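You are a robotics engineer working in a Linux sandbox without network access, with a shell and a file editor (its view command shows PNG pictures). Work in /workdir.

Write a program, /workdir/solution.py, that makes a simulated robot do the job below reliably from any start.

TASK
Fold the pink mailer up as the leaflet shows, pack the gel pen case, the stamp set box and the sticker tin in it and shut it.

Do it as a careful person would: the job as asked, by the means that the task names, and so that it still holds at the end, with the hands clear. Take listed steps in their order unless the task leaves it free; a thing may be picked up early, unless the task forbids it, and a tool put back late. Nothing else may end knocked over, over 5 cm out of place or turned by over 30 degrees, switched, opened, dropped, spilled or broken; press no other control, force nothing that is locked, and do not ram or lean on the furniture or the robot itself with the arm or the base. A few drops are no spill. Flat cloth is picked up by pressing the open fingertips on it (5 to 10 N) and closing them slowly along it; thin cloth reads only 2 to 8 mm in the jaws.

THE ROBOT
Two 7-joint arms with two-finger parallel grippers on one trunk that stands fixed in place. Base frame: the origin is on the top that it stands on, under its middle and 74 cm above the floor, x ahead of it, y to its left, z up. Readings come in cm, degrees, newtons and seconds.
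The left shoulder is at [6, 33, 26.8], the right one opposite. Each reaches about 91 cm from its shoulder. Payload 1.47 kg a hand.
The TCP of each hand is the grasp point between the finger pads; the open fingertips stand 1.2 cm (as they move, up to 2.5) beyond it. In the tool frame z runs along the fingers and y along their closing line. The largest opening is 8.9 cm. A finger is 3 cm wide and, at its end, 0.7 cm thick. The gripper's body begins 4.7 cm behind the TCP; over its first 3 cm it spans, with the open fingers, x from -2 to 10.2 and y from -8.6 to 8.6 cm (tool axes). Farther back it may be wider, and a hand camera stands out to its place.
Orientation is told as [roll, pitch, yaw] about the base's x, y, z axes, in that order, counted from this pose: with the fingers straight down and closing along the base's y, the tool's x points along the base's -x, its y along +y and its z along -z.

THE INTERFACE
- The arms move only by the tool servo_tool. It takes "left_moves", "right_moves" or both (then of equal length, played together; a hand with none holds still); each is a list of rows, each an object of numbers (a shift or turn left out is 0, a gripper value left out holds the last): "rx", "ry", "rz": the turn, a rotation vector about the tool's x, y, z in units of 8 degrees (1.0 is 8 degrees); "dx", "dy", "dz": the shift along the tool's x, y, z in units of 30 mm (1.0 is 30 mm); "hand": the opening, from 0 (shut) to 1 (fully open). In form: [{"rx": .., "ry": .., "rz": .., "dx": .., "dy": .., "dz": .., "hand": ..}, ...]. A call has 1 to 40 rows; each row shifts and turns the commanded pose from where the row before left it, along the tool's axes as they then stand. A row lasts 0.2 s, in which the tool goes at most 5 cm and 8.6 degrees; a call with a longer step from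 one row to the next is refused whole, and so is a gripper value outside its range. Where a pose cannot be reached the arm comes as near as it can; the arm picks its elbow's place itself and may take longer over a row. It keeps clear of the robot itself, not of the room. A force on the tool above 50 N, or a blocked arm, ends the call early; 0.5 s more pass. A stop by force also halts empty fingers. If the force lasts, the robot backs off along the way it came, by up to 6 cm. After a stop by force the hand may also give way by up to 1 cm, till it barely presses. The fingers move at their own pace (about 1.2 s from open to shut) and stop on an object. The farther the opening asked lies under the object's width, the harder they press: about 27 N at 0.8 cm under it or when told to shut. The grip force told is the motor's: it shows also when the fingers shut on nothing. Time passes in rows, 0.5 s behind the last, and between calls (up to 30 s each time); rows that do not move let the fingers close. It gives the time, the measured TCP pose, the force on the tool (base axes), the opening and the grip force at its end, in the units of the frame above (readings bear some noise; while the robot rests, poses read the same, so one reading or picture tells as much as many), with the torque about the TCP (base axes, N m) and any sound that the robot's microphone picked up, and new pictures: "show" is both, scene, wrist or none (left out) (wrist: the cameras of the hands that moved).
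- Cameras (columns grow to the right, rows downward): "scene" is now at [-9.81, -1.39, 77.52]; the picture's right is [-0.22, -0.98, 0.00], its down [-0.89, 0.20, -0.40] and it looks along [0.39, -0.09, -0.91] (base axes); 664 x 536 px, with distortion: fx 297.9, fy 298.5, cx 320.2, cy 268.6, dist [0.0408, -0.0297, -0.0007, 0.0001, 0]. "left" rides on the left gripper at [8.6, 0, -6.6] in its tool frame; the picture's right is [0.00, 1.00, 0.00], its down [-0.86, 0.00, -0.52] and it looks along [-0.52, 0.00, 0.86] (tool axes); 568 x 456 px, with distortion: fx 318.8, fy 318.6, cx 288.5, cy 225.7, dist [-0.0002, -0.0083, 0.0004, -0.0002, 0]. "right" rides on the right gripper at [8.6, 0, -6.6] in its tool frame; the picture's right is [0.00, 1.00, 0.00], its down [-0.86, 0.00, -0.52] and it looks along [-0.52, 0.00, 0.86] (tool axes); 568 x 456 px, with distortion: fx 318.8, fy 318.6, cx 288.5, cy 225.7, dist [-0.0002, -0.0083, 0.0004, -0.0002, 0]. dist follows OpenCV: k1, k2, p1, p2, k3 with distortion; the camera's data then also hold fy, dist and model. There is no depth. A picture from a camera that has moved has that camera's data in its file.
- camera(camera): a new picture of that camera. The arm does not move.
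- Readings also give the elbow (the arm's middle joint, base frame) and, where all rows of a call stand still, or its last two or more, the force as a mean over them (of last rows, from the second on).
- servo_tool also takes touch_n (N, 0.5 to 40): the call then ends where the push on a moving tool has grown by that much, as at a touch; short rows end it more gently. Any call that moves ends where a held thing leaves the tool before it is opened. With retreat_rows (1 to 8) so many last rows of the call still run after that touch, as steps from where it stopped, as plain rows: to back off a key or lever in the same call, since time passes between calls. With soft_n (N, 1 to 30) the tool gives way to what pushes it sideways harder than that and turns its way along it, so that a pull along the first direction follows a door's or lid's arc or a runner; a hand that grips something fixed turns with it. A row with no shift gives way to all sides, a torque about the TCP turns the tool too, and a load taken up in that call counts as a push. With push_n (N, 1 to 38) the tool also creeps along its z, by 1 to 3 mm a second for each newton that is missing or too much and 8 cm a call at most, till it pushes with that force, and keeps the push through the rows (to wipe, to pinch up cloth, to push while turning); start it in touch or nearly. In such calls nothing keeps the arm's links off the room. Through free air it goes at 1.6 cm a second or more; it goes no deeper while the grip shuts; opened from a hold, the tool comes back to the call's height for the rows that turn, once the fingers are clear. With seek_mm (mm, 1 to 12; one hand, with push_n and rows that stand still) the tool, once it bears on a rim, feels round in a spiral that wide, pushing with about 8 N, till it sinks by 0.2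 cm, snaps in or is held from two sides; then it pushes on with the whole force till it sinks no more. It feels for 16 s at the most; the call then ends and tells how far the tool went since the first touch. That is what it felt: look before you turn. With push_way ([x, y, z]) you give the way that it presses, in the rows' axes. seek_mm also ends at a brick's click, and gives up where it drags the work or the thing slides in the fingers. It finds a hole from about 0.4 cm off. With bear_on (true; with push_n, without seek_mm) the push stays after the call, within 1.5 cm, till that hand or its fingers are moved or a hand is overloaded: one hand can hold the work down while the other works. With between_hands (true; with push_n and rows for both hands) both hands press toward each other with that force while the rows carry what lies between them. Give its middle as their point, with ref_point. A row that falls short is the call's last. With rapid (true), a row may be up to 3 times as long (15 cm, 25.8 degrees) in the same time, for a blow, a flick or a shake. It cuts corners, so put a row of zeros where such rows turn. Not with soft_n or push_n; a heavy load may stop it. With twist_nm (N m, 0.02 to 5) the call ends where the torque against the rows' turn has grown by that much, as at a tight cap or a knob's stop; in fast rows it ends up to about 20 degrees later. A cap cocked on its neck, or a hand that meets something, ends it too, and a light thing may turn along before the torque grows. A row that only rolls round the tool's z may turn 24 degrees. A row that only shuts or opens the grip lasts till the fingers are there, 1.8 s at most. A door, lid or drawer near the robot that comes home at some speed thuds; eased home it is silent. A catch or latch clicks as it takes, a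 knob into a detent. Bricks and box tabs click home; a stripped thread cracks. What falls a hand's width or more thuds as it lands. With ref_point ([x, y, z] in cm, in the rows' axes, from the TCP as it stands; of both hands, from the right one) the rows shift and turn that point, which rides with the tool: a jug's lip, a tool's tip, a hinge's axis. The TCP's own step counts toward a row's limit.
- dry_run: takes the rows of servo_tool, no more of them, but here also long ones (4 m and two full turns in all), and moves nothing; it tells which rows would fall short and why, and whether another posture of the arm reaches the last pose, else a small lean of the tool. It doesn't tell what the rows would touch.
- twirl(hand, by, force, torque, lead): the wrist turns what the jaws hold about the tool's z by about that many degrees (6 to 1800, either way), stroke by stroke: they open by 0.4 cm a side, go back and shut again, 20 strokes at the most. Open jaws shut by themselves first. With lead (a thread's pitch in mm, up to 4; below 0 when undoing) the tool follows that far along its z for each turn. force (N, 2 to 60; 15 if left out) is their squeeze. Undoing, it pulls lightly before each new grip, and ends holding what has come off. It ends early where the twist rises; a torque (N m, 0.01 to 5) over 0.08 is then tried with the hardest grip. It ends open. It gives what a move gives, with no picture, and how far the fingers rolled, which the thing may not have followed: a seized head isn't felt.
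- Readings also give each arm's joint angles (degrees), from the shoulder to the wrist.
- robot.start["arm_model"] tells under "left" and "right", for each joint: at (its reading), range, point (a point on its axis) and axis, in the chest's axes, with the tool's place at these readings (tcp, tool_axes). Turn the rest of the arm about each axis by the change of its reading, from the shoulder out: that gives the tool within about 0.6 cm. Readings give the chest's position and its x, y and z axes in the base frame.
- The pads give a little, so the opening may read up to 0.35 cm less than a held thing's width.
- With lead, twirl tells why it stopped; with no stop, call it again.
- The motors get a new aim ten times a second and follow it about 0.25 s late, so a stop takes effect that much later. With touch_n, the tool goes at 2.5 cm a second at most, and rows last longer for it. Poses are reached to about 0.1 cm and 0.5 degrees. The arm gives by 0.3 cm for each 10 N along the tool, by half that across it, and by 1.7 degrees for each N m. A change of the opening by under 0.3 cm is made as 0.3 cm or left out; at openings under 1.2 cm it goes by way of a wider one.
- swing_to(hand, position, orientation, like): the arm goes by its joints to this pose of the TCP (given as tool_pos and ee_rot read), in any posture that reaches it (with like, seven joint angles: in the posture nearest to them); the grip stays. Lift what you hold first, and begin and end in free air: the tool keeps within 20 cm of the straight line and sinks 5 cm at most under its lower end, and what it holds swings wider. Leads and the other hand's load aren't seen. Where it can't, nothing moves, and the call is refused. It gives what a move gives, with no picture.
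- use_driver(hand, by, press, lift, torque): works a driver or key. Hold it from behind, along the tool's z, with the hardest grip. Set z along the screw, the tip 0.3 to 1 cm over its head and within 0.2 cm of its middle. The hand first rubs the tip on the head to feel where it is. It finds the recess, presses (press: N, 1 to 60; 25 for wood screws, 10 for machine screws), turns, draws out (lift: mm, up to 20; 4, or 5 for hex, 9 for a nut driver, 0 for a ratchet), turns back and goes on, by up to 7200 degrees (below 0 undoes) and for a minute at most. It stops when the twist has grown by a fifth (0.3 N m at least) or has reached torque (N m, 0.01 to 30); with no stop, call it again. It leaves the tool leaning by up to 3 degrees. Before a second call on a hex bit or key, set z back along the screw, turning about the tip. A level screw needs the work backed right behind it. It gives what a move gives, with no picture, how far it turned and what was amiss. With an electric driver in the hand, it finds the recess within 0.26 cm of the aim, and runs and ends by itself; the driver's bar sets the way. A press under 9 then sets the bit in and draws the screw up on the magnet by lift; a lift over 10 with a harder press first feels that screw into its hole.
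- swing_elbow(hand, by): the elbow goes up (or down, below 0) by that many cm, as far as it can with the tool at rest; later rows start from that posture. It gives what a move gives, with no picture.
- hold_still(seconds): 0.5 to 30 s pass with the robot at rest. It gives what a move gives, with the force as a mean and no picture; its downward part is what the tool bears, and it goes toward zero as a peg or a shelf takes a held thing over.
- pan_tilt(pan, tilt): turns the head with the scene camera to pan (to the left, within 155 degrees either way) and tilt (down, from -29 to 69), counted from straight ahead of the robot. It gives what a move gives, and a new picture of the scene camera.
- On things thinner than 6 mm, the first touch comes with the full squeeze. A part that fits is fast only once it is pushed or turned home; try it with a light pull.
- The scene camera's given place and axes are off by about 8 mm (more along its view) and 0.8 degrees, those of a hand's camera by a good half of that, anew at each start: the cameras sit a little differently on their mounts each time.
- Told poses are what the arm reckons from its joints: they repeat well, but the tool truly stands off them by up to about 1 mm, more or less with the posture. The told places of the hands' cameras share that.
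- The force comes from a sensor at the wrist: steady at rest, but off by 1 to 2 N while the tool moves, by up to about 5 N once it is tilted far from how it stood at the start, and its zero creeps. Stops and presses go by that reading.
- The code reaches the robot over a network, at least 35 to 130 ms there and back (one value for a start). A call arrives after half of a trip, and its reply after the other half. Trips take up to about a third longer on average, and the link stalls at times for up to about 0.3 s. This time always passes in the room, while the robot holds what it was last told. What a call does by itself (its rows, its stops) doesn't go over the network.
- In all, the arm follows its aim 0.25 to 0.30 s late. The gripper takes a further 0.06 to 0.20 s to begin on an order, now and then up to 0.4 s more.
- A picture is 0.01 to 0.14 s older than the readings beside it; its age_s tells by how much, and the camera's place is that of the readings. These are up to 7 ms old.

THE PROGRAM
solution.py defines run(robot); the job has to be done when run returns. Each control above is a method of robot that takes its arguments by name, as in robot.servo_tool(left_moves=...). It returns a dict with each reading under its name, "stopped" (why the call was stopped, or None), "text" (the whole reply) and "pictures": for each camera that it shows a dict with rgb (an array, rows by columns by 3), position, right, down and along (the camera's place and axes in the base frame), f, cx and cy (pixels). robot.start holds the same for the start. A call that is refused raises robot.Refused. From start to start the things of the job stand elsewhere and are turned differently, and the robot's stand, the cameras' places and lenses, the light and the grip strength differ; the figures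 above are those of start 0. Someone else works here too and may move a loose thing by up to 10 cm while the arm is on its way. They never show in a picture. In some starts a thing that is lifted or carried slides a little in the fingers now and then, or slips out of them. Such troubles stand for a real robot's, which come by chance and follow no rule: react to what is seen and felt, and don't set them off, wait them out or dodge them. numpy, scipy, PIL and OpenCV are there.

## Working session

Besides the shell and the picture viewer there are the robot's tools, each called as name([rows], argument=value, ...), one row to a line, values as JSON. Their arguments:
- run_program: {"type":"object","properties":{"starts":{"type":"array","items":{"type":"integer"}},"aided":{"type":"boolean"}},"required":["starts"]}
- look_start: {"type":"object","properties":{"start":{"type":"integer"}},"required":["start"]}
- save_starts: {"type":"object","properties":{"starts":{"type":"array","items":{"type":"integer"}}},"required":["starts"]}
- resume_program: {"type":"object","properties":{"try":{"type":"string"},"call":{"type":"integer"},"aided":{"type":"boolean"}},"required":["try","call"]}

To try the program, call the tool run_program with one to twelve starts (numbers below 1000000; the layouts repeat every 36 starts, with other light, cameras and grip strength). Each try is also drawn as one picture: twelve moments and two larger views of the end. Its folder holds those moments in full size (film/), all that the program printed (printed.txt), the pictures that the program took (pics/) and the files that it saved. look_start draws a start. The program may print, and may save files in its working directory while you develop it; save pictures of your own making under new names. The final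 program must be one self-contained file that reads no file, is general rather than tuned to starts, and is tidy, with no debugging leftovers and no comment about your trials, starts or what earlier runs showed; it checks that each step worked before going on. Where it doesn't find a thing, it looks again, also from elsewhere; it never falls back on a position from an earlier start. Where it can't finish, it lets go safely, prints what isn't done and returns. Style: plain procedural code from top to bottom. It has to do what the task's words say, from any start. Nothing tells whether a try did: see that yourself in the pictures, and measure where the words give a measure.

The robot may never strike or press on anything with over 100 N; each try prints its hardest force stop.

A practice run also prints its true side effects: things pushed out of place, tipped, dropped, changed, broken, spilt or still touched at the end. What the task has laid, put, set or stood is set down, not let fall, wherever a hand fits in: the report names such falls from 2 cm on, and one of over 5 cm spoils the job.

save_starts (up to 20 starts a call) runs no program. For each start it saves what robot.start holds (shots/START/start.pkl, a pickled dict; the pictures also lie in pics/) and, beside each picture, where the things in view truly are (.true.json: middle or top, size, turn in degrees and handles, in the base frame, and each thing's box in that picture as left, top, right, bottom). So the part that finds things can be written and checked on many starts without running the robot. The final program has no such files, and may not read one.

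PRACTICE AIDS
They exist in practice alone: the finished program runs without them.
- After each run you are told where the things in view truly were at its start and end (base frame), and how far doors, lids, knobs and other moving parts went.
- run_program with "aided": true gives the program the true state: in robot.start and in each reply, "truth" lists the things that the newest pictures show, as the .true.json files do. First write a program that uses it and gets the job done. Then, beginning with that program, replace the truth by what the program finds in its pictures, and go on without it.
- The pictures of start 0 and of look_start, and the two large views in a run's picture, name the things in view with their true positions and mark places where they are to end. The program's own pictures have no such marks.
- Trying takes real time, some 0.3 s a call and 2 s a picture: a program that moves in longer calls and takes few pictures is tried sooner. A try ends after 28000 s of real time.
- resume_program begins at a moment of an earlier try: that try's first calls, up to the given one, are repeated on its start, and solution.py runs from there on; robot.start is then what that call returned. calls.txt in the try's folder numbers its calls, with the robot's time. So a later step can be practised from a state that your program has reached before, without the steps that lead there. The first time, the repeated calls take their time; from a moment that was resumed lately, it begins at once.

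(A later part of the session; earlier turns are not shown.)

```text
truly, at the end (base frame, cm): pink mailer middle [44.4, -29.4, 0.2], turned 91.0 degrees; pink mailer inside top [44.0, -29.4, 0.3], turned 91.0 degrees; stamp set box middle [45.1, -29.7, 2.8], turned 91.0 degrees; sticker tin middle [44.3, -29.5, 4.4], turned 91.0 degrees; pink mailer right wall top middle [44.2, -20.1, 6.9], turned to 85.3 degrees (shut 90.0, open 0.0); pink mailer right lid wing middle [44.0, -21.2, 4.3], turned to 95.9 degrees (shut 90.0, open 0.0); pink mailer lid middle [44.2, -29.4, 6.7], turned to 91.5 degrees (shut 90.0, open 0.0); pink mailer right inner wall middle [44.2, -20.5, 3.6], turned to 94.0 degrees (shut 90.0, open 0.0); pink mailer right outer wall middle [44.2, -19.8, 3.5], turned to 89.6 degrees (shut 90.0, open 0.0); pink mailer left wall top middle [44.5, -38.7, 6.9], turned to 87.3 degrees (shut 90.0, open 0.0); pink mailer tuck flap middle [49.8, -29.3, 3.6], turned to 88.1 degrees (shut 90.0, open 0.0); pink mailer back wall middle [38.6, -29.5, 3.5], turned to 89.6 degrees (shut 90.0, open 0.0); pink mailer front wall middle [50.1, -29.3, 3.5], turned to 90.4 degrees (shut 90.0, open 0.0); pink mailer left outer wall middle [44.5, -39.0, 3.5], turned to 89.6 degrees (shut 90.0, open 0.0); pink mailer left lid wing middle [44.3, -37.5, 4.3], turned to 98.6 degrees (shut 90.0, open 0.0); pink mailer left inner wall middle [44.5, -38.3, 3.6], turned to 92.1 degrees (shut 90.0, open 0.0)
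truly, parts that move: pink mailer left front ear turns from 90 (shut) to 0 (open) degrees: -0 at the start, -0 to 163.7 on the way, 89.5 at the end; pink mailer left wall top turns from 90 (shut) to 0 (open) degrees: 0 at the start, 0 to 89.4 on the way, 87.3 at the end; pink mailer left outer wall turns from 90 (shut) to 0 (open) degrees: -0 at the start, -1.8 to 90 on the way, 89.6 at the end; pink mailer left inner wall turns from 90 (shut) to 0 (open) degrees: 0 at the start, 0 to 109.2 on the way, 92.1 at the end; pink mailer front wall turns from 90 (shut) to 0 (open) degrees: 0 at the start, -43.7 to 91.1 on the way, 90.4 at the end; pink mailer back wall turns from 90 (shut) to 0 (open) degrees: -0 at the start, -0 to 137.3 on the way, 89.6 at the end; pink mailer right front ear turns from 90 (shut) to 0 (open) degrees: -0 at the start, -0 to 162.3 on the way, 89.5 at the end; pink mailer right inner wall turns from 90 (shut) to 0 (open) degrees: 0 at the start, 0 to 109.5 on the way, 94 at the end
Done: the mailer is folded, packed and shut.

start 391428: the program ran to its end; ended at 581 s after 304 calls; force stops 0; side effects: none; picture: runs/120_start391428/film.png
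truly, at the start (base frame, cm): pink mailer middle [28.9, -28.5, 0.2], turned 125.0 degrees; gel pen case middle [19.2, 17.6, 1.4], turned 33.0 degrees; pink mailer inside top [28.6, -28.7, 0.3], turned 125.0 degrees; stamp set box middle [23.9, 10.5, 1.5], turned 33.0 degrees; sticker tin middle [28.6, 3.4, 1.4], turned 33.0 degrees; pink mailer front wall middle [36.4, -23.3, 0.2], turned to 0.0 degrees (shut 90.0, open 0.0); pink mailer left front ear middle [43.0, -33.0, 0.2], turned to -0.0 degrees (shut 90.0, open 0.0); pink mailer left outer wall middle [36.3, -39.1, 0.2], turned to -0.0 degrees (shut 90.0, open 0.0); pink mailer left wall top middle [38.4, -42.1, 0.2], turned to 0.0 degrees (shut 90.0, open 0.0); pink mailer back wall middle [21.4, -33.7, 0.2], turned to -0.0 degrees (shut 90.0, open 0.0); pink mailer left back ear middle [28.3, -43.3, 0.2], turned to 0.0 degrees (shut 90.0, open 0.0); pink mailer left inner wall middle [40.5, -45.1, 0.2], turned to 0.0 degrees (shut 90.0, open 0.0); pink mailer right front ear middle [29.5, -13.7, 0.2], turned to -0.0 degrees (shut 90.0, open 0.0); pink mailer right outer wall middle [21.5, -17.9, 0.2], turned to -0.0 degrees (shut 90.0, open 0.0); pink mailer right back ear middle [14.8, -23.9, 0.2], turned to 0.0 degrees (shut 90.0, open 0.0); pink mailer right wall top middle [19.4, -14.8, 0.2], turned to 0.0 degrees (shut 90.0, open 0.0)
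truly, at the end (base frame, cm): pink mailer middle [44.3, -29.2, 0.2], turned 90.0 degrees; stamp set box middle [44.9, -29.5, 2.8], turned 87.0 degrees; sticker tin middle [44.3, -29.1, 4.4], turned 87.0 degrees; pink mailer right wall top middle [44.3, -19.9, 6.9], turned to 87.6 degrees (shut 90.0, open 0.0); pink mailer right lid wing middle [44.1, -20.9, 4.2], turned to 94.8 degrees (shut 90.0, open 0.0); pink mailer right inner wall middle [44.3, -20.3, 3.6], turned to 91.8 degrees (shut 90.0, open 0.0); pink mailer right outer wall middle [44.3, -19.6, 3.5], turned to 89.6 degrees (shut 90.0, open 0.0); pink mailer lid middle [44.1, -29.2, 6.7], turned to 91.5 degrees (shut 90.0, open 0.0); pink mailer tuck flap middle [49.7, -29.2, 3.5], turned to 88.1 degrees (shut 90.0, open 0.0); pink mailer back wall middle [38.5, -29.2, 3.5], turned to 90.0 degrees (shut 90.0, open 0.0); pink mailer front wall middle [50.0, -29.2, 3.5], turned to 90.3 degrees (shut 90.0, open 0.0); pink mailer left wall top middle [44.3, -38.4, 6.9], turned to 82.6 degrees (shut 90.0, open 0.0); pink mailer left outer wall middle [44.3, -38.8, 3.5], turned to 89.6 degrees (shut 90.0, open 0.0); pink mailer left lid wing middle [44.1, -37.3, 4.2], turned to 96.6 degrees (shut 90.0, open 0.0); pink mailer left inner wall middle [44.3, -38.1, 3.6], turned to 96.7 degrees (shut 90.0, open 0.0); pink mailer left front ear middle [47.4, -38.4, 3.4], turned to 89.5 degrees (shut 90.0, open 0.0)
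truly, parts that move: pink mailer front wall turns from 90 (shut) to 0 (open) degrees: 0 at the start, -43.8 to 91.1 on the way, 90.3 at the end; pink mailer left front ear turns from 90 (shut) to 0 (open) degrees: -0 at the start, -0 to 165.2 on the way, 89.5 at the end; pink mailer left outer wall turns from 90 (shut) to 0 (open) degrees: -0 at the start, -1.7 to 89.8 on the way, 89.6 at the end; pink mailer left wall top turns from 90 (shut) to 0 (open) degrees: 0 at the start, -0.1 to 82.6 on the way, 82.6 at the end; pink mailer back wall turns from 90 (shut) to 0 (open) degrees: -0 at the start, -0 to 137.3 on the way, 90 at the end; pink mailer left back ear turns from 90 (shut) to 0 (open) degrees: 0 at the start, -0.8 to 158.1 on the way, 89.5 at the end; pink mailer left inner wall turns from 90 (shut) to 0 (open) degrees: 0 at the start, 0 to 109.5 on the way, 96.7 at the end; pink mailer right front ear turns from 90 (shut) to 0 (open) degrees: -0 at the start, -0 to 165.7 on the way, 89.5 at the end
Done: the mailer is folded, packed and shut.

start 842733: the program ran to its end; ended at 564 s after 308 calls; force stops 0; side effects: none; picture: runs/120_start842733/film.png
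truly, at the start (base frame, cm): pink mailer middle [39.5, -24.0, 0.2], turned 97.0 degrees; gel pen case middle [17.6, 19.8, 1.4], turned -2.0 degrees; pink mailer inside top [39.2, -24.0, 0.3], turned 97.0 degrees; stamp set box middle [17.4, 11.3, 1.5], turned -2.0 degrees; sticker tin middle [17.1, 2.8, 1.4], turned -2.0 degrees; pink mailer left front ear middle [49.8, -34.6, 0.2], turned to -0.0 degrees (shut 90.0, open 0.0); pink mailer left outer wall middle [41.1, -36.8, 0.2], turned to -0.0 degrees (shut 90.0, open 0.0); pink mailer left wall top middle [41.5, -40.5, 0.2], turned to 0.0 degrees (shut 90.0, open 0.0); pink mailer front wall middle [48.6, -22.9, 0.2], turned to -0.0 degrees (shut 90.0, open 0.0); pink mailer left inner wall middle [41.9, -44.1, 0.2], turned to 0.0 degrees (shut 90.0, open 0.0); pink mailer right inner wall middle [37.2, -3.8, 0.2], turned to 0.0 degrees (shut 90.0, open 0.0); pink mailer left back ear middle [32.0, -36.7, 0.2], turned to 0.0 degrees (shut 90.0, open 0.0); pink mailer right wall top middle [37.6, -7.4, 0.2], turned to 0.0 degrees (shut 90.0, open 0.0); pink mailer right front ear middle [47.1, -11.2, 0.2], turned to -0.0 degrees (shut 90.0, open 0.0); pink mailer back wall middle [30.5, -25.0, 0.2], turned to -0.0 degrees (shut 90.0, open 0.0); pink mailer right outer wall middle [38.0, -11.1, 0.2], turned to -0.0 degrees (shut 90.0, open 0.0)
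truly, at the end (base frame, cm): pink mailer middle [44.1, -21.9, 0.2], turned 95.0 degrees; gel pen case middle [45.2, -21.9, 1.1], turned 95.0 degrees; stamp set box middle [44.6, -21.9, 2.8], turned 95.0 degrees; sticker tin middle [44.0, -22.1, 4.4], turned -85.0 degrees; pink mailer right wall top middle [43.4, -12.7, 6.9], turned to 85.2 degrees (shut 90.0, open 0.0); pink mailer right lid wing middle [43.2, -13.8, 4.2], turned to 95.2 degrees (shut 90.0, open 0.0); pink mailer lid middle [44.0, -22.0, 6.7], turned to 91.5 degrees (shut 90.0, open 0.0); pink mailer right inner wall middle [43.4, -13.1, 3.6], turned to 94.2 degrees (shut 90.0, open 0.0); pink mailer right outer wall middle [43.3, -12.4, 3.5], turned to 89.6 degrees (shut 90.0, open 0.0); pink mailer left wall top middle [44.9, -31.2, 6.9], turned to 84.8 degrees (shut 90.0, open 0.0); pink mailer tuck flap middle [49.5, -21.5, 3.6], turned to 88.1 degrees (shut 90.0, open 0.0); pink mailer back wall middle [38.4, -22.4, 3.5], turned to 89.8 degrees (shut 90.0, open 0.0); pink mailer front wall middle [49.8, -21.5, 3.5], turned to 90.5 degrees (shut 90.0, open 0.0); pink mailer left outer wall middle [45.0, -31.5, 3.5], turned to 89.6 degrees (shut 90.0, open 0.0); pink mailer left lid wing middle [44.6, -30.0, 4.3], turned to 98.7 degrees (shut 90.0, open 0.0); pink mailer left inner wall middle [44.9, -30.8, 3.6], turned to 94.6 degrees (shut 90.0, open 0.0)
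truly, parts that move: pink mailer left front ear turns from 90 (shut) to 0 (open) degrees: -0 at the start, -0 to 164.2 on the way, 89.5 at the end; pink mailer left outer wall turns from 90 (shut) to 0 (open) degrees: -0 at the start, -1.2 to 90.2 on the way, 89.6 at the end; pink mailer left wall top turns from 90 (shut) to 0 (open) degrees: 0 at the start, 0 to 85.5 on the way, 84.8 at the end; pink mailer front wall turns from 90 (shut) to 0 (open) degrees: -0 at the start, -42.4 to 91.1 on the way, 90.5 at the end; pink mailer left inner wall turns from 90 (shut) to 0 (open) degrees: 0 at the start, 0 to 107.5 on the way, 94.6 at the end; pink mailer right inner wall turns from 90 (shut) to 0 (open) degrees: 0 at the start, 0 to 109.8 on the way, 94.2 at the end; pink mailer left back ear turns from 90 (shut) to 0 (open) degrees: 0 at the start, -0.4 to 158.5 on the way, 89.5 at the end; pink mailer right wall top turns from 90 (shut) to 0 (open) degrees: 0 at the start, 0 to 87.5 on the way, 85.2 at the end
Done: the mailer is folded, packed and shut.

start 342668: the program ran to its end; ended at 549 s after 292 calls; force stops 0; side effects: none; picture: runs/120_start342668/film.png
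truly, at the start (base frame, cm): pink mailer middle [30.3, -25.8, 0.2], turned 112.0 degrees; gel pen case middle [23.6, 29.6, 1.4], turned -2.0 degrees; pink mailer inside top [29.9, -25.9, 0.3], turned 112.0 degrees; stamp set box middle [23.4, 21.1, 1.5], turned -2.0 degrees; sticker tin middle [23.2, 12.6, 1.4], turned -2.0 degrees; pink mailer right front ear middle [34.3, -11.5, 0.2], turned to -0.0 degrees (shut 90.0, open 0.0); pink mailer front wall middle [38.8, -22.4, 0.2], turned to 0.0 degrees (shut 90.0, open 0.0); pink mailer right outer wall middle [25.6, -13.7, 0.2], turned to -0.0 degrees (shut 90.0, open 0.0); pink mailer right wall top middle [24.2, -10.3, 0.2], turned to 0.0 degrees (shut 90.0, open 0.0); pink mailer right inner wall middle [22.9, -6.9, 0.2], turned to 0.0 degrees (shut 90.0, open 0.0); pink mailer right back ear middle [17.6, -18.1, 0.2], turned to 0.0 degrees (shut 90.0, open 0.0); pink mailer left front ear middle [43.0, -33.5, 0.2], turned to -0.0 degrees (shut 90.0, open 0.0); pink mailer back wall middle [21.8, -29.1, 0.2], turned to -0.0 degrees (shut 90.0, open 0.0); order board middle [23.4, 21.1, 0.3], turned -2.0 degrees; pink mailer left outer wall middle [35.1, -37.8, 0.2], turned to -0.0 degrees (shut 90.0, open 0.0); pink mailer left wall top middle [36.4, -41.3, 0.2], turned to 0.0 degrees (shut 90.0, open 0.0)
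truly, at the end (base frame, cm): pink mailer middle [42.5, -20.1, 0.2], turned 87.0 degrees; gel pen case middle [43.8, -20.5, 1.1], turned 87.0 degrees; pink mailer inside top [42.1, -20.1, 0.3], turned 87.0 degrees; stamp set box middle [43.1, -20.1, 2.8], turned 87.0 degrees; sticker tin middle [42.6, -20.0, 4.4], turned -93.0 degrees; pink mailer right wall top middle [42.9, -10.8, 6.9], turned to 85.9 degrees (shut 90.0, open 0.0); pink mailer right lid wing middle [42.6, -11.8, 4.2], turned to 94.0 degrees (shut 90.0, open 0.0); pink mailer lid middle [42.3, -20.1, 6.7], turned to 91.5 degrees (shut 90.0, open 0.0); pink mailer right inner wall middle [42.9, -11.2, 3.6], turned to 93.5 degrees (shut 90.0, open 0.0); pink mailer right outer wall middle [42.9, -10.5, 3.5], turned to 89.6 degrees (shut 90.0, open 0.0); pink mailer left wall top middle [42.1, -29.4, 6.9], turned to 86.1 degrees (shut 90.0, open 0.0); pink mailer tuck flap middle [47.9, -20.4, 3.6], turned to 88.1 degrees (shut 90.0, open 0.0); pink mailer front wall middle [48.2, -20.4, 3.5], turned to 90.6 degrees (shut 90.0, open 0.0); pink mailer back wall middle [36.7, -19.8, 3.5], turned to 89.8 degrees (shut 90.0, open 0.0); pink mailer left outer wall middle [42.0, -29.7, 3.5], turned to 89.6 degrees (shut 90.0, open 0.0); pink mailer left lid wing middle [41.9, -28.2, 4.3], turned to 97.0 degrees (shut 90.0, open 0.0)
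truly, parts that move: pink mailer right front ear turns from 90 (shut) to 0 (open) degrees: -0 at the start, -0 to 164.6 on the way, 89.5 at the end; pink mailer front wall turns from 90 (shut) to 0 (open) degrees: 0 at the start, -44.6 to 91.1 on the way, 90.6 at the end; pink mailer right outer wall turns from 90 (shut) to 0 (open) degrees: -0 at the start, -0.4 to 90.4 on the way, 89.6 at the end; pink mailer right wall top turns from 90 (shut) to 0 (open) degrees: 0 at the start, 0 to 87.7 on the way, 85.9 at the end; pink mailer right inner wall turns from 90 (shut) to 0 (open) degrees: 0 at the start, 0 to 108.5 on the way, 93.5 at the end; pink mailer right back ear turns from 90 (shut) to 0 (open) degrees: 0 at the start, 0 to 158.6 on the way, 89.5 at the end; pink mailer left front ear turns from 90 (shut) to 0 (open) degrees: -0 at the start, -0 to 165.8 on the way, 89.5 at the end; pink mailer back wall turns from 90 (shut) to 0 (open) degrees: -0 at the start, -0 to 137.3 on the way, 89.8 at the end
Done: the mailer is folded, packed and shut.

start 381798: the program ran to its end; ended at 590 s after 316 calls; force stops 0; side effects: none; picture: runs/120_start381798/film.png
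truly, at the start (base frame, cm): pink mailer middle [31.2, -28.4, 0.2], turned 89.0 degrees; gel pen case middle [14.2, 11.0, 1.4], turned 83.0 degrees; pink mailer inside top [30.8, -28.3, 0.3], turned 89.0 degrees; stamp set box middle [22.7, 10.0, 1.5], turned 83.0 degrees; sticker tin middle [31.1, 9.0, 1.4], turned 83.0 degrees; pink mailer right inner wall middle [31.7, -8.1, 0.2], turned to 0.0 degrees (shut 90.0, open 0.0); pink mailer front wall middle [40.3, -28.6, 0.2], turned to 0.0 degrees (shut 90.0, open 0.0); pink mailer right front ear middle [40.5, -16.7, 0.2], turned to -0.0 degrees (shut 90.0, open 0.0); pink mailer right wall top middle [31.6, -11.7, 0.2], turned to 0.0 degrees (shut 90.0, open 0.0); pink mailer left front ear middle [39.9, -40.4, 0.2], turned to -0.0 degrees (shut 90.0, open 0.0); pink mailer right outer wall middle [31.5, -15.4, 0.2], turned to -0.0 degrees (shut 90.0, open 0.0); pink mailer left outer wall middle [31.0, -41.3, 0.2], turned to -0.0 degrees (shut 90.0, open 0.0); pink mailer back wall middle [22.1, -28.2, 0.2], turned to -0.0 degrees (shut 90.0, open 0.0); pink mailer left wall top middle [30.9, -45.0, 0.2], turned to 0.0 degrees (shut 90.0, open 0.0); order board middle [22.7, 10.0, 0.3], turned 83.0 degrees; pink mailer right back ear middle [22.5, -16.4, 0.2], turned to 0.0 degrees (shut 90.0, open 0.0)
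truly, at the end (base frame, cm): pink mailer middle [44.4, -29.4, 0.2], turned 91.0 degrees; gel pen case middle [45.4, -29.2, 1.1], turned 93.0 degrees; stamp set box middle [44.9, -29.4, 2.8], turned 92.0 degrees; sticker tin middle [44.5, -29.4, 4.4], turned 91.0 degrees; pink mailer right wall top middle [44.2, -20.1, 6.8], turned to 91.0 degrees (shut 90.0, open 0.0); pink mailer right lid wing middle [44.0, -21.1, 4.3], turned to 94.9 degrees (shut 90.0, open 0.0); pink mailer right outer wall middle [44.2, -19.8, 3.5], turned to 89.6 degrees (shut 90.0, open 0.0); pink mailer right inner wall middle [44.2, -20.5, 3.5], turned to 88.3 degrees (shut 90.0, open 0.0); pink mailer lid middle [44.1, -29.4, 6.8], turned to 90.9 degrees (shut 90.0, open 0.0); pink mailer tuck flap middle [49.8, -29.3, 3.8], turned to 88.7 degrees (shut 90.0, open 0.0); pink mailer back wall middle [38.6, -29.5, 3.5], turned to 89.4 degrees (shut 90.0, open 0.0); pink mailer front wall middle [50.1, -29.2, 3.5], turned to 90.5 degrees (shut 90.0, open 0.0); pink mailer left wall top middle [44.6, -38.6, 6.9], turned to 82.7 degrees (shut 90.0, open 0.0); pink mailer left outer wall middle [44.6, -39.0, 3.5], turned to 89.6 degrees (shut 90.0, open 0.0); pink mailer left lid wing middle [44.3, -37.5, 4.4], turned to 97.7 degrees (shut 90.0, open 0.0); pink mailer left inner wall middle [44.6, -38.3, 3.6], turned to 96.7 degrees (shut 90.0, open 0.0)
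truly, parts that move: pink mailer right inner wall turns from 90 (shut) to 0 (open) degrees: 0 at the start, 0 to 102 on the way, 88.3 at the end; pink mailer front wall turns from 90 (shut) to 0 (open) degrees: 0 at the start, -42.4 to 91.1 on the way, 90.5 at the end; pink mailer right front ear turns from 90 (shut) to 0 (open) degrees: -0 at the start, -0 to 166.7 on the way, 89.5 at the end; pink mailer right wall top turns from 90 (shut) to 0 (open) degrees: 0 at the start, 0 to 94 on the way, 91 at the end; pink mailer left front ear turns from 90 (shut) to 0 (open) degrees: -0 at the start, -0 to 165.9 on the way, 89.5 at the end; pink mailer right outer wall turns from 90 (shut) to 0 (open) degrees: -0 at the start, -1.2 to 90.5 on the way, 89.6 at the end; pink mailer left outer wall turns from 90 (shut) to 0 (open) degrees: -0 at the start, -1.8 to 89.9 on the way, 89.6 at the end; pink mailer back wall turns from 90 (shut) to 0 (open) degrees: -0 at the start, -0 to 137 on the way, 89.4 at the end
Done: the mailer is folded, packed and shut.

start 260391: the program ran to its end; ended at 267 s after 145 calls; force stops 0; side effects: none; picture: runs/120_start260391/film.png
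truly, at the start (base frame, cm): pink mailer middle [67.9, -43.8, 0.2], turned 106.0 degrees; gel pen case middle [46.7, -25.8, 1.4], turned 169.0 degrees; pink mailer inside top [67.5, -44.0, 0.3], turned 106.0 degrees; stamp set box middle [48.3, -17.5, 1.5], turned 169.0 degrees; sticker tin middle [50.0, -9.1, 1.4], turned 169.0 degrees; order board middle [48.3, -17.5, 0.3], turned 169.0 degrees; pink mailer tuck flap middle [42.3, -51.2, 0.2], turned to -0.0 degrees (shut 90.0, open 0.0); mailer leaflet middle [30.8, -66.5, 13.3], turned 136.0 degrees; pink mailer lid middle [50.6, -48.8, 0.2], turned to -0.0 degrees (shut 90.0, open 0.0); pink mailer right lid wing middle [47.5, -38.3, 0.2], turned to 0.0 degrees (shut 90.0, open 0.0); pink mailer left lid wing middle [53.6, -59.3, 0.2], turned to 0.0 degrees (shut 90.0, open 0.0); pink mailer back wall middle [59.2, -46.4, 0.2], turned to -0.0 degrees (shut 90.0, open 0.0); pink mailer right back ear middle [56.0, -35.0, 0.2], turned to 0.0 degrees (shut 90.0, open 0.0); pink mailer right inner wall middle [62.3, -24.4, 0.2], turned to 0.0 degrees (shut 90.0, open 0.0); burnisher middle [30.0, 14.5, 1.2], turned 139.0 degrees; pink mailer left back ear middle [62.6, -57.7, 0.2], turned to 0.0 degrees (shut 90.0, open 0.0)
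truly, at the end (base frame, cm): pink mailer middle [66.2, -44.1, 0.2], turned 104.0 degrees; gel pen case middle [46.7, -25.8, 1.4], turned 169.0 degrees; pink mailer inside top [65.8, -44.2, 0.3], turned 104.0 degrees; stamp set box middle [48.3, -17.5, 1.5], turned 169.0 degrees; sticker tin middle [50.0, -9.1, 1.4], turned 169.0 degrees; pink mailer right inner wall middle [61.3, -24.5, 0.2], turned to 0.1 degrees (shut 90.0, open 0.0); pink mailer left wall top middle [70.2, -60.3, 0.2], turned to -0.0 degrees (shut 90.0, open 0.0); pink mailer right wall top middle [62.1, -28.0, 0.2], turned to 0.1 degrees (shut 90.0, open 0.0); pink mailer left inner wall middle [71.1, -63.8, 0.2], turned to -0.0 degrees (shut 90.0, open 0.0); pink mailer left outer wall middle [69.3, -56.7, 0.2], turned to 0.0 degrees (shut 90.0, open 0.0); pink mailer left front ear middle [77.8, -53.4, 0.2], turned to 0.0 degrees (shut 90.0, open 0.0); pink mailer right front ear middle [72.0, -30.5, 0.2], turned to 0.0 degrees (shut 90.0, open 0.0); pink mailer right outer wall middle [63.0, -31.5, 0.2], turned to 0.3 degrees (shut 90.0, open 0.0); pink mailer left back ear middle [60.4, -57.7, 0.2], turned to 0.0 degrees (shut 90.0, open 0.0); pink mailer right back ear middle [54.6, -34.8, 0.2], turned to 0.2 degrees (shut 90.0, open 0.0); pink mailer front wall middle [75.0, -41.9, 0.2], turned to 0.1 degrees (shut 90.0, open 0.0)
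truly, parts that move: pink mailer tuck flap turns from 90 (shut) to 0 (open) degrees: -0 at the start, -0 to -0 on the way, -0 at the end; pink mailer lid turns from 90 (shut) to 0 (open) degrees: -0 at the start, -0 to -0 on the way, 0 at the end; pink mailer right lid wing turns from 90 (shut) to 0 (open) degrees: 0 at the start, 0 to 0 on the way, 0 at the end; pink mailer left lid wing turns from 90 (shut) to 0 (open) degrees: 0 at the start, 0 to 0 on the way, 0 at the end; pink mailer back wall turns from 90 (shut) to 0 (open) degrees: -0 at the start, -0 to -0 on the way, 0 at the end; pink mailer right back ear turns from 90 (shut) to 0 (open) degrees: 0 at the start, 0 to 0.2 on the way, 0.2 at the end; pink mailer right inner wall turns from 90 (shut) to 0 (open) degrees: 0 at the start, 0 to 0.1 on the way, 0.1 at the end; pink mailer left back ear turns from 90 (shut) to 0 (open) degrees: 0 at the start, 0 to 0 on the way, 0 at the end
Not done: folding the mailer, packing it, shutting it; the front wall could not be raised.

start 143610: the program ran to its end; ended at 561 s after 309 calls; force stops 0; side effects: none; picture: runs/120_start143610/film.png
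truly, at the start (base frame, cm): pink mailer middle [20.2, 9.0, 0.2], turned 130.0 degrees; gel pen case middle [14.5, 64.4, 1.4], turned 11.0 degrees; pink mailer inside top [19.9, 8.7, 0.3], turned 130.0 degrees; stamp set box middle [16.1, 56.1, 1.5], turned 11.0 degrees; sticker tin middle [17.8, 47.7, 1.4], turned 11.0 degrees; pink mailer left front ear middle [34.7, 5.8, 0.2], turned to -0.0 degrees (shut 90.0, open 0.0); pink mailer left outer wall middle [28.6, -0.9, 0.2], turned to -0.0 degrees (shut 90.0, open 0.0); pink mailer left wall top middle [31.0, -3.7, 0.2], turned to 0.0 degrees (shut 90.0, open 0.0); pink mailer left inner wall middle [33.3, -6.5, 0.2], turned to 0.0 degrees (shut 90.0, open 0.0); pink mailer front wall middle [27.2, 14.9, 0.2], turned to 0.0 degrees (shut 90.0, open 0.0); pink mailer left back ear middle [21.0, -5.8, 0.2], turned to 0.0 degrees (shut 90.0, open 0.0); order board middle [16.1, 56.1, 0.3], turned 11.0 degrees; caddy middle [16.5, 93.0, 1.8], turned 90.0 degrees; pink mailer back wall middle [13.3, 3.1, 0.2], turned to -0.0 degrees (shut 90.0, open 0.0); pink mailer right front ear middle [19.5, 23.8, 0.2], turned to -0.0 degrees (shut 90.0, open 0.0); pink mailer right outer wall middle [11.9, 18.9, 0.2], turned to -0.0 degrees (shut 90.0, open 0.0)
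truly, at the end (base frame, cm): pink mailer left wall top middle [33.0, 17.0, 6.9], turned to 83.0 degrees (shut 90.0, open 0.0); pink mailer left lid wing middle [32.9, 18.0, 4.3], turned to 95.0 degrees (shut 90.0, open 0.0); pink mailer left inner wall middle [33.0, 17.4, 3.6], turned to 96.4 degrees (shut 90.0, open 0.0); pink mailer left outer wall middle [33.0, 16.7, 3.5], turned to 89.6 degrees (shut 90.0, open 0.0); pink mailer lid middle [33.5, 26.2, 6.8], turned to 91.2 degrees (shut 90.0, open 0.0); pink mailer tuck flap middle [39.1, 25.8, 3.7], turned to 88.4 degrees (shut 90.0, open 0.0); pink mailer right wall top middle [34.4, 35.5, 6.9], turned to 82.8 degrees (shut 90.0, open 0.0); pink mailer back wall middle [28.0, 26.7, 3.5], turned to 89.5 degrees (shut 90.0, open 0.0); pink mailer front wall middle [39.4, 25.8, 3.5], turned to 90.6 degrees (shut 90.0, open 0.0); pink mailer right outer wall middle [34.5, 35.8, 3.5], turned to 89.6 degrees (shut 90.0, open 0.0); pink mailer right lid wing middle [34.1, 34.4, 4.3], turned to 96.9 degrees (shut 90.0, open 0.0); pink mailer right inner wall middle [34.4, 35.1, 3.6], turned to 96.5 degrees (shut 90.0, open 0.0); order board middle [16.1, 56.1, 0.3], turned 11.0 degrees
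truly, parts that move: pink mailer left front ear turns from 90 (shut) to 0 (open) degrees: -0 at the start, -0 to 163.6 on the way, 89.5 at the end; pink mailer left outer wall turns from 90 (shut) to 0 (open) degrees: -0 at the start, -1.3 to 90.5 on the way, 89.6 at the end; pink mailer left wall top turns from 90 (shut) to 0 (open) degrees: 0 at the start, 0 to 83 on the way, 83 at the end; pink mailer left inner wall turns from 90 (shut) to 0 (open) degrees: 0 at the start, 0 to 100 on the way, 96.4 at the end; pink mailer front wall turns from 90 (shut) to 0 (open) degrees: 0 at the start, -43.2 to 91.7 on the way, 90.6 at the end; pink mailer left back ear turns from 90 (shut) to 0 (open) degrees: 0 at the start, 0 to 160.7 on the way, 89.5 at the end; pink mailer back wall turns from 90 (shut) to 0 (open) degrees: -0 at the start, -0.1 to 136.9 on the way, 89.5 at the end; pink mailer right front ear turns from 90 (shut) to 0 (open) degrees: -0 at the start, -0 to 165.5 on the way, 89.5 at the end
Done: the mailer is folded, packed and shut.
```

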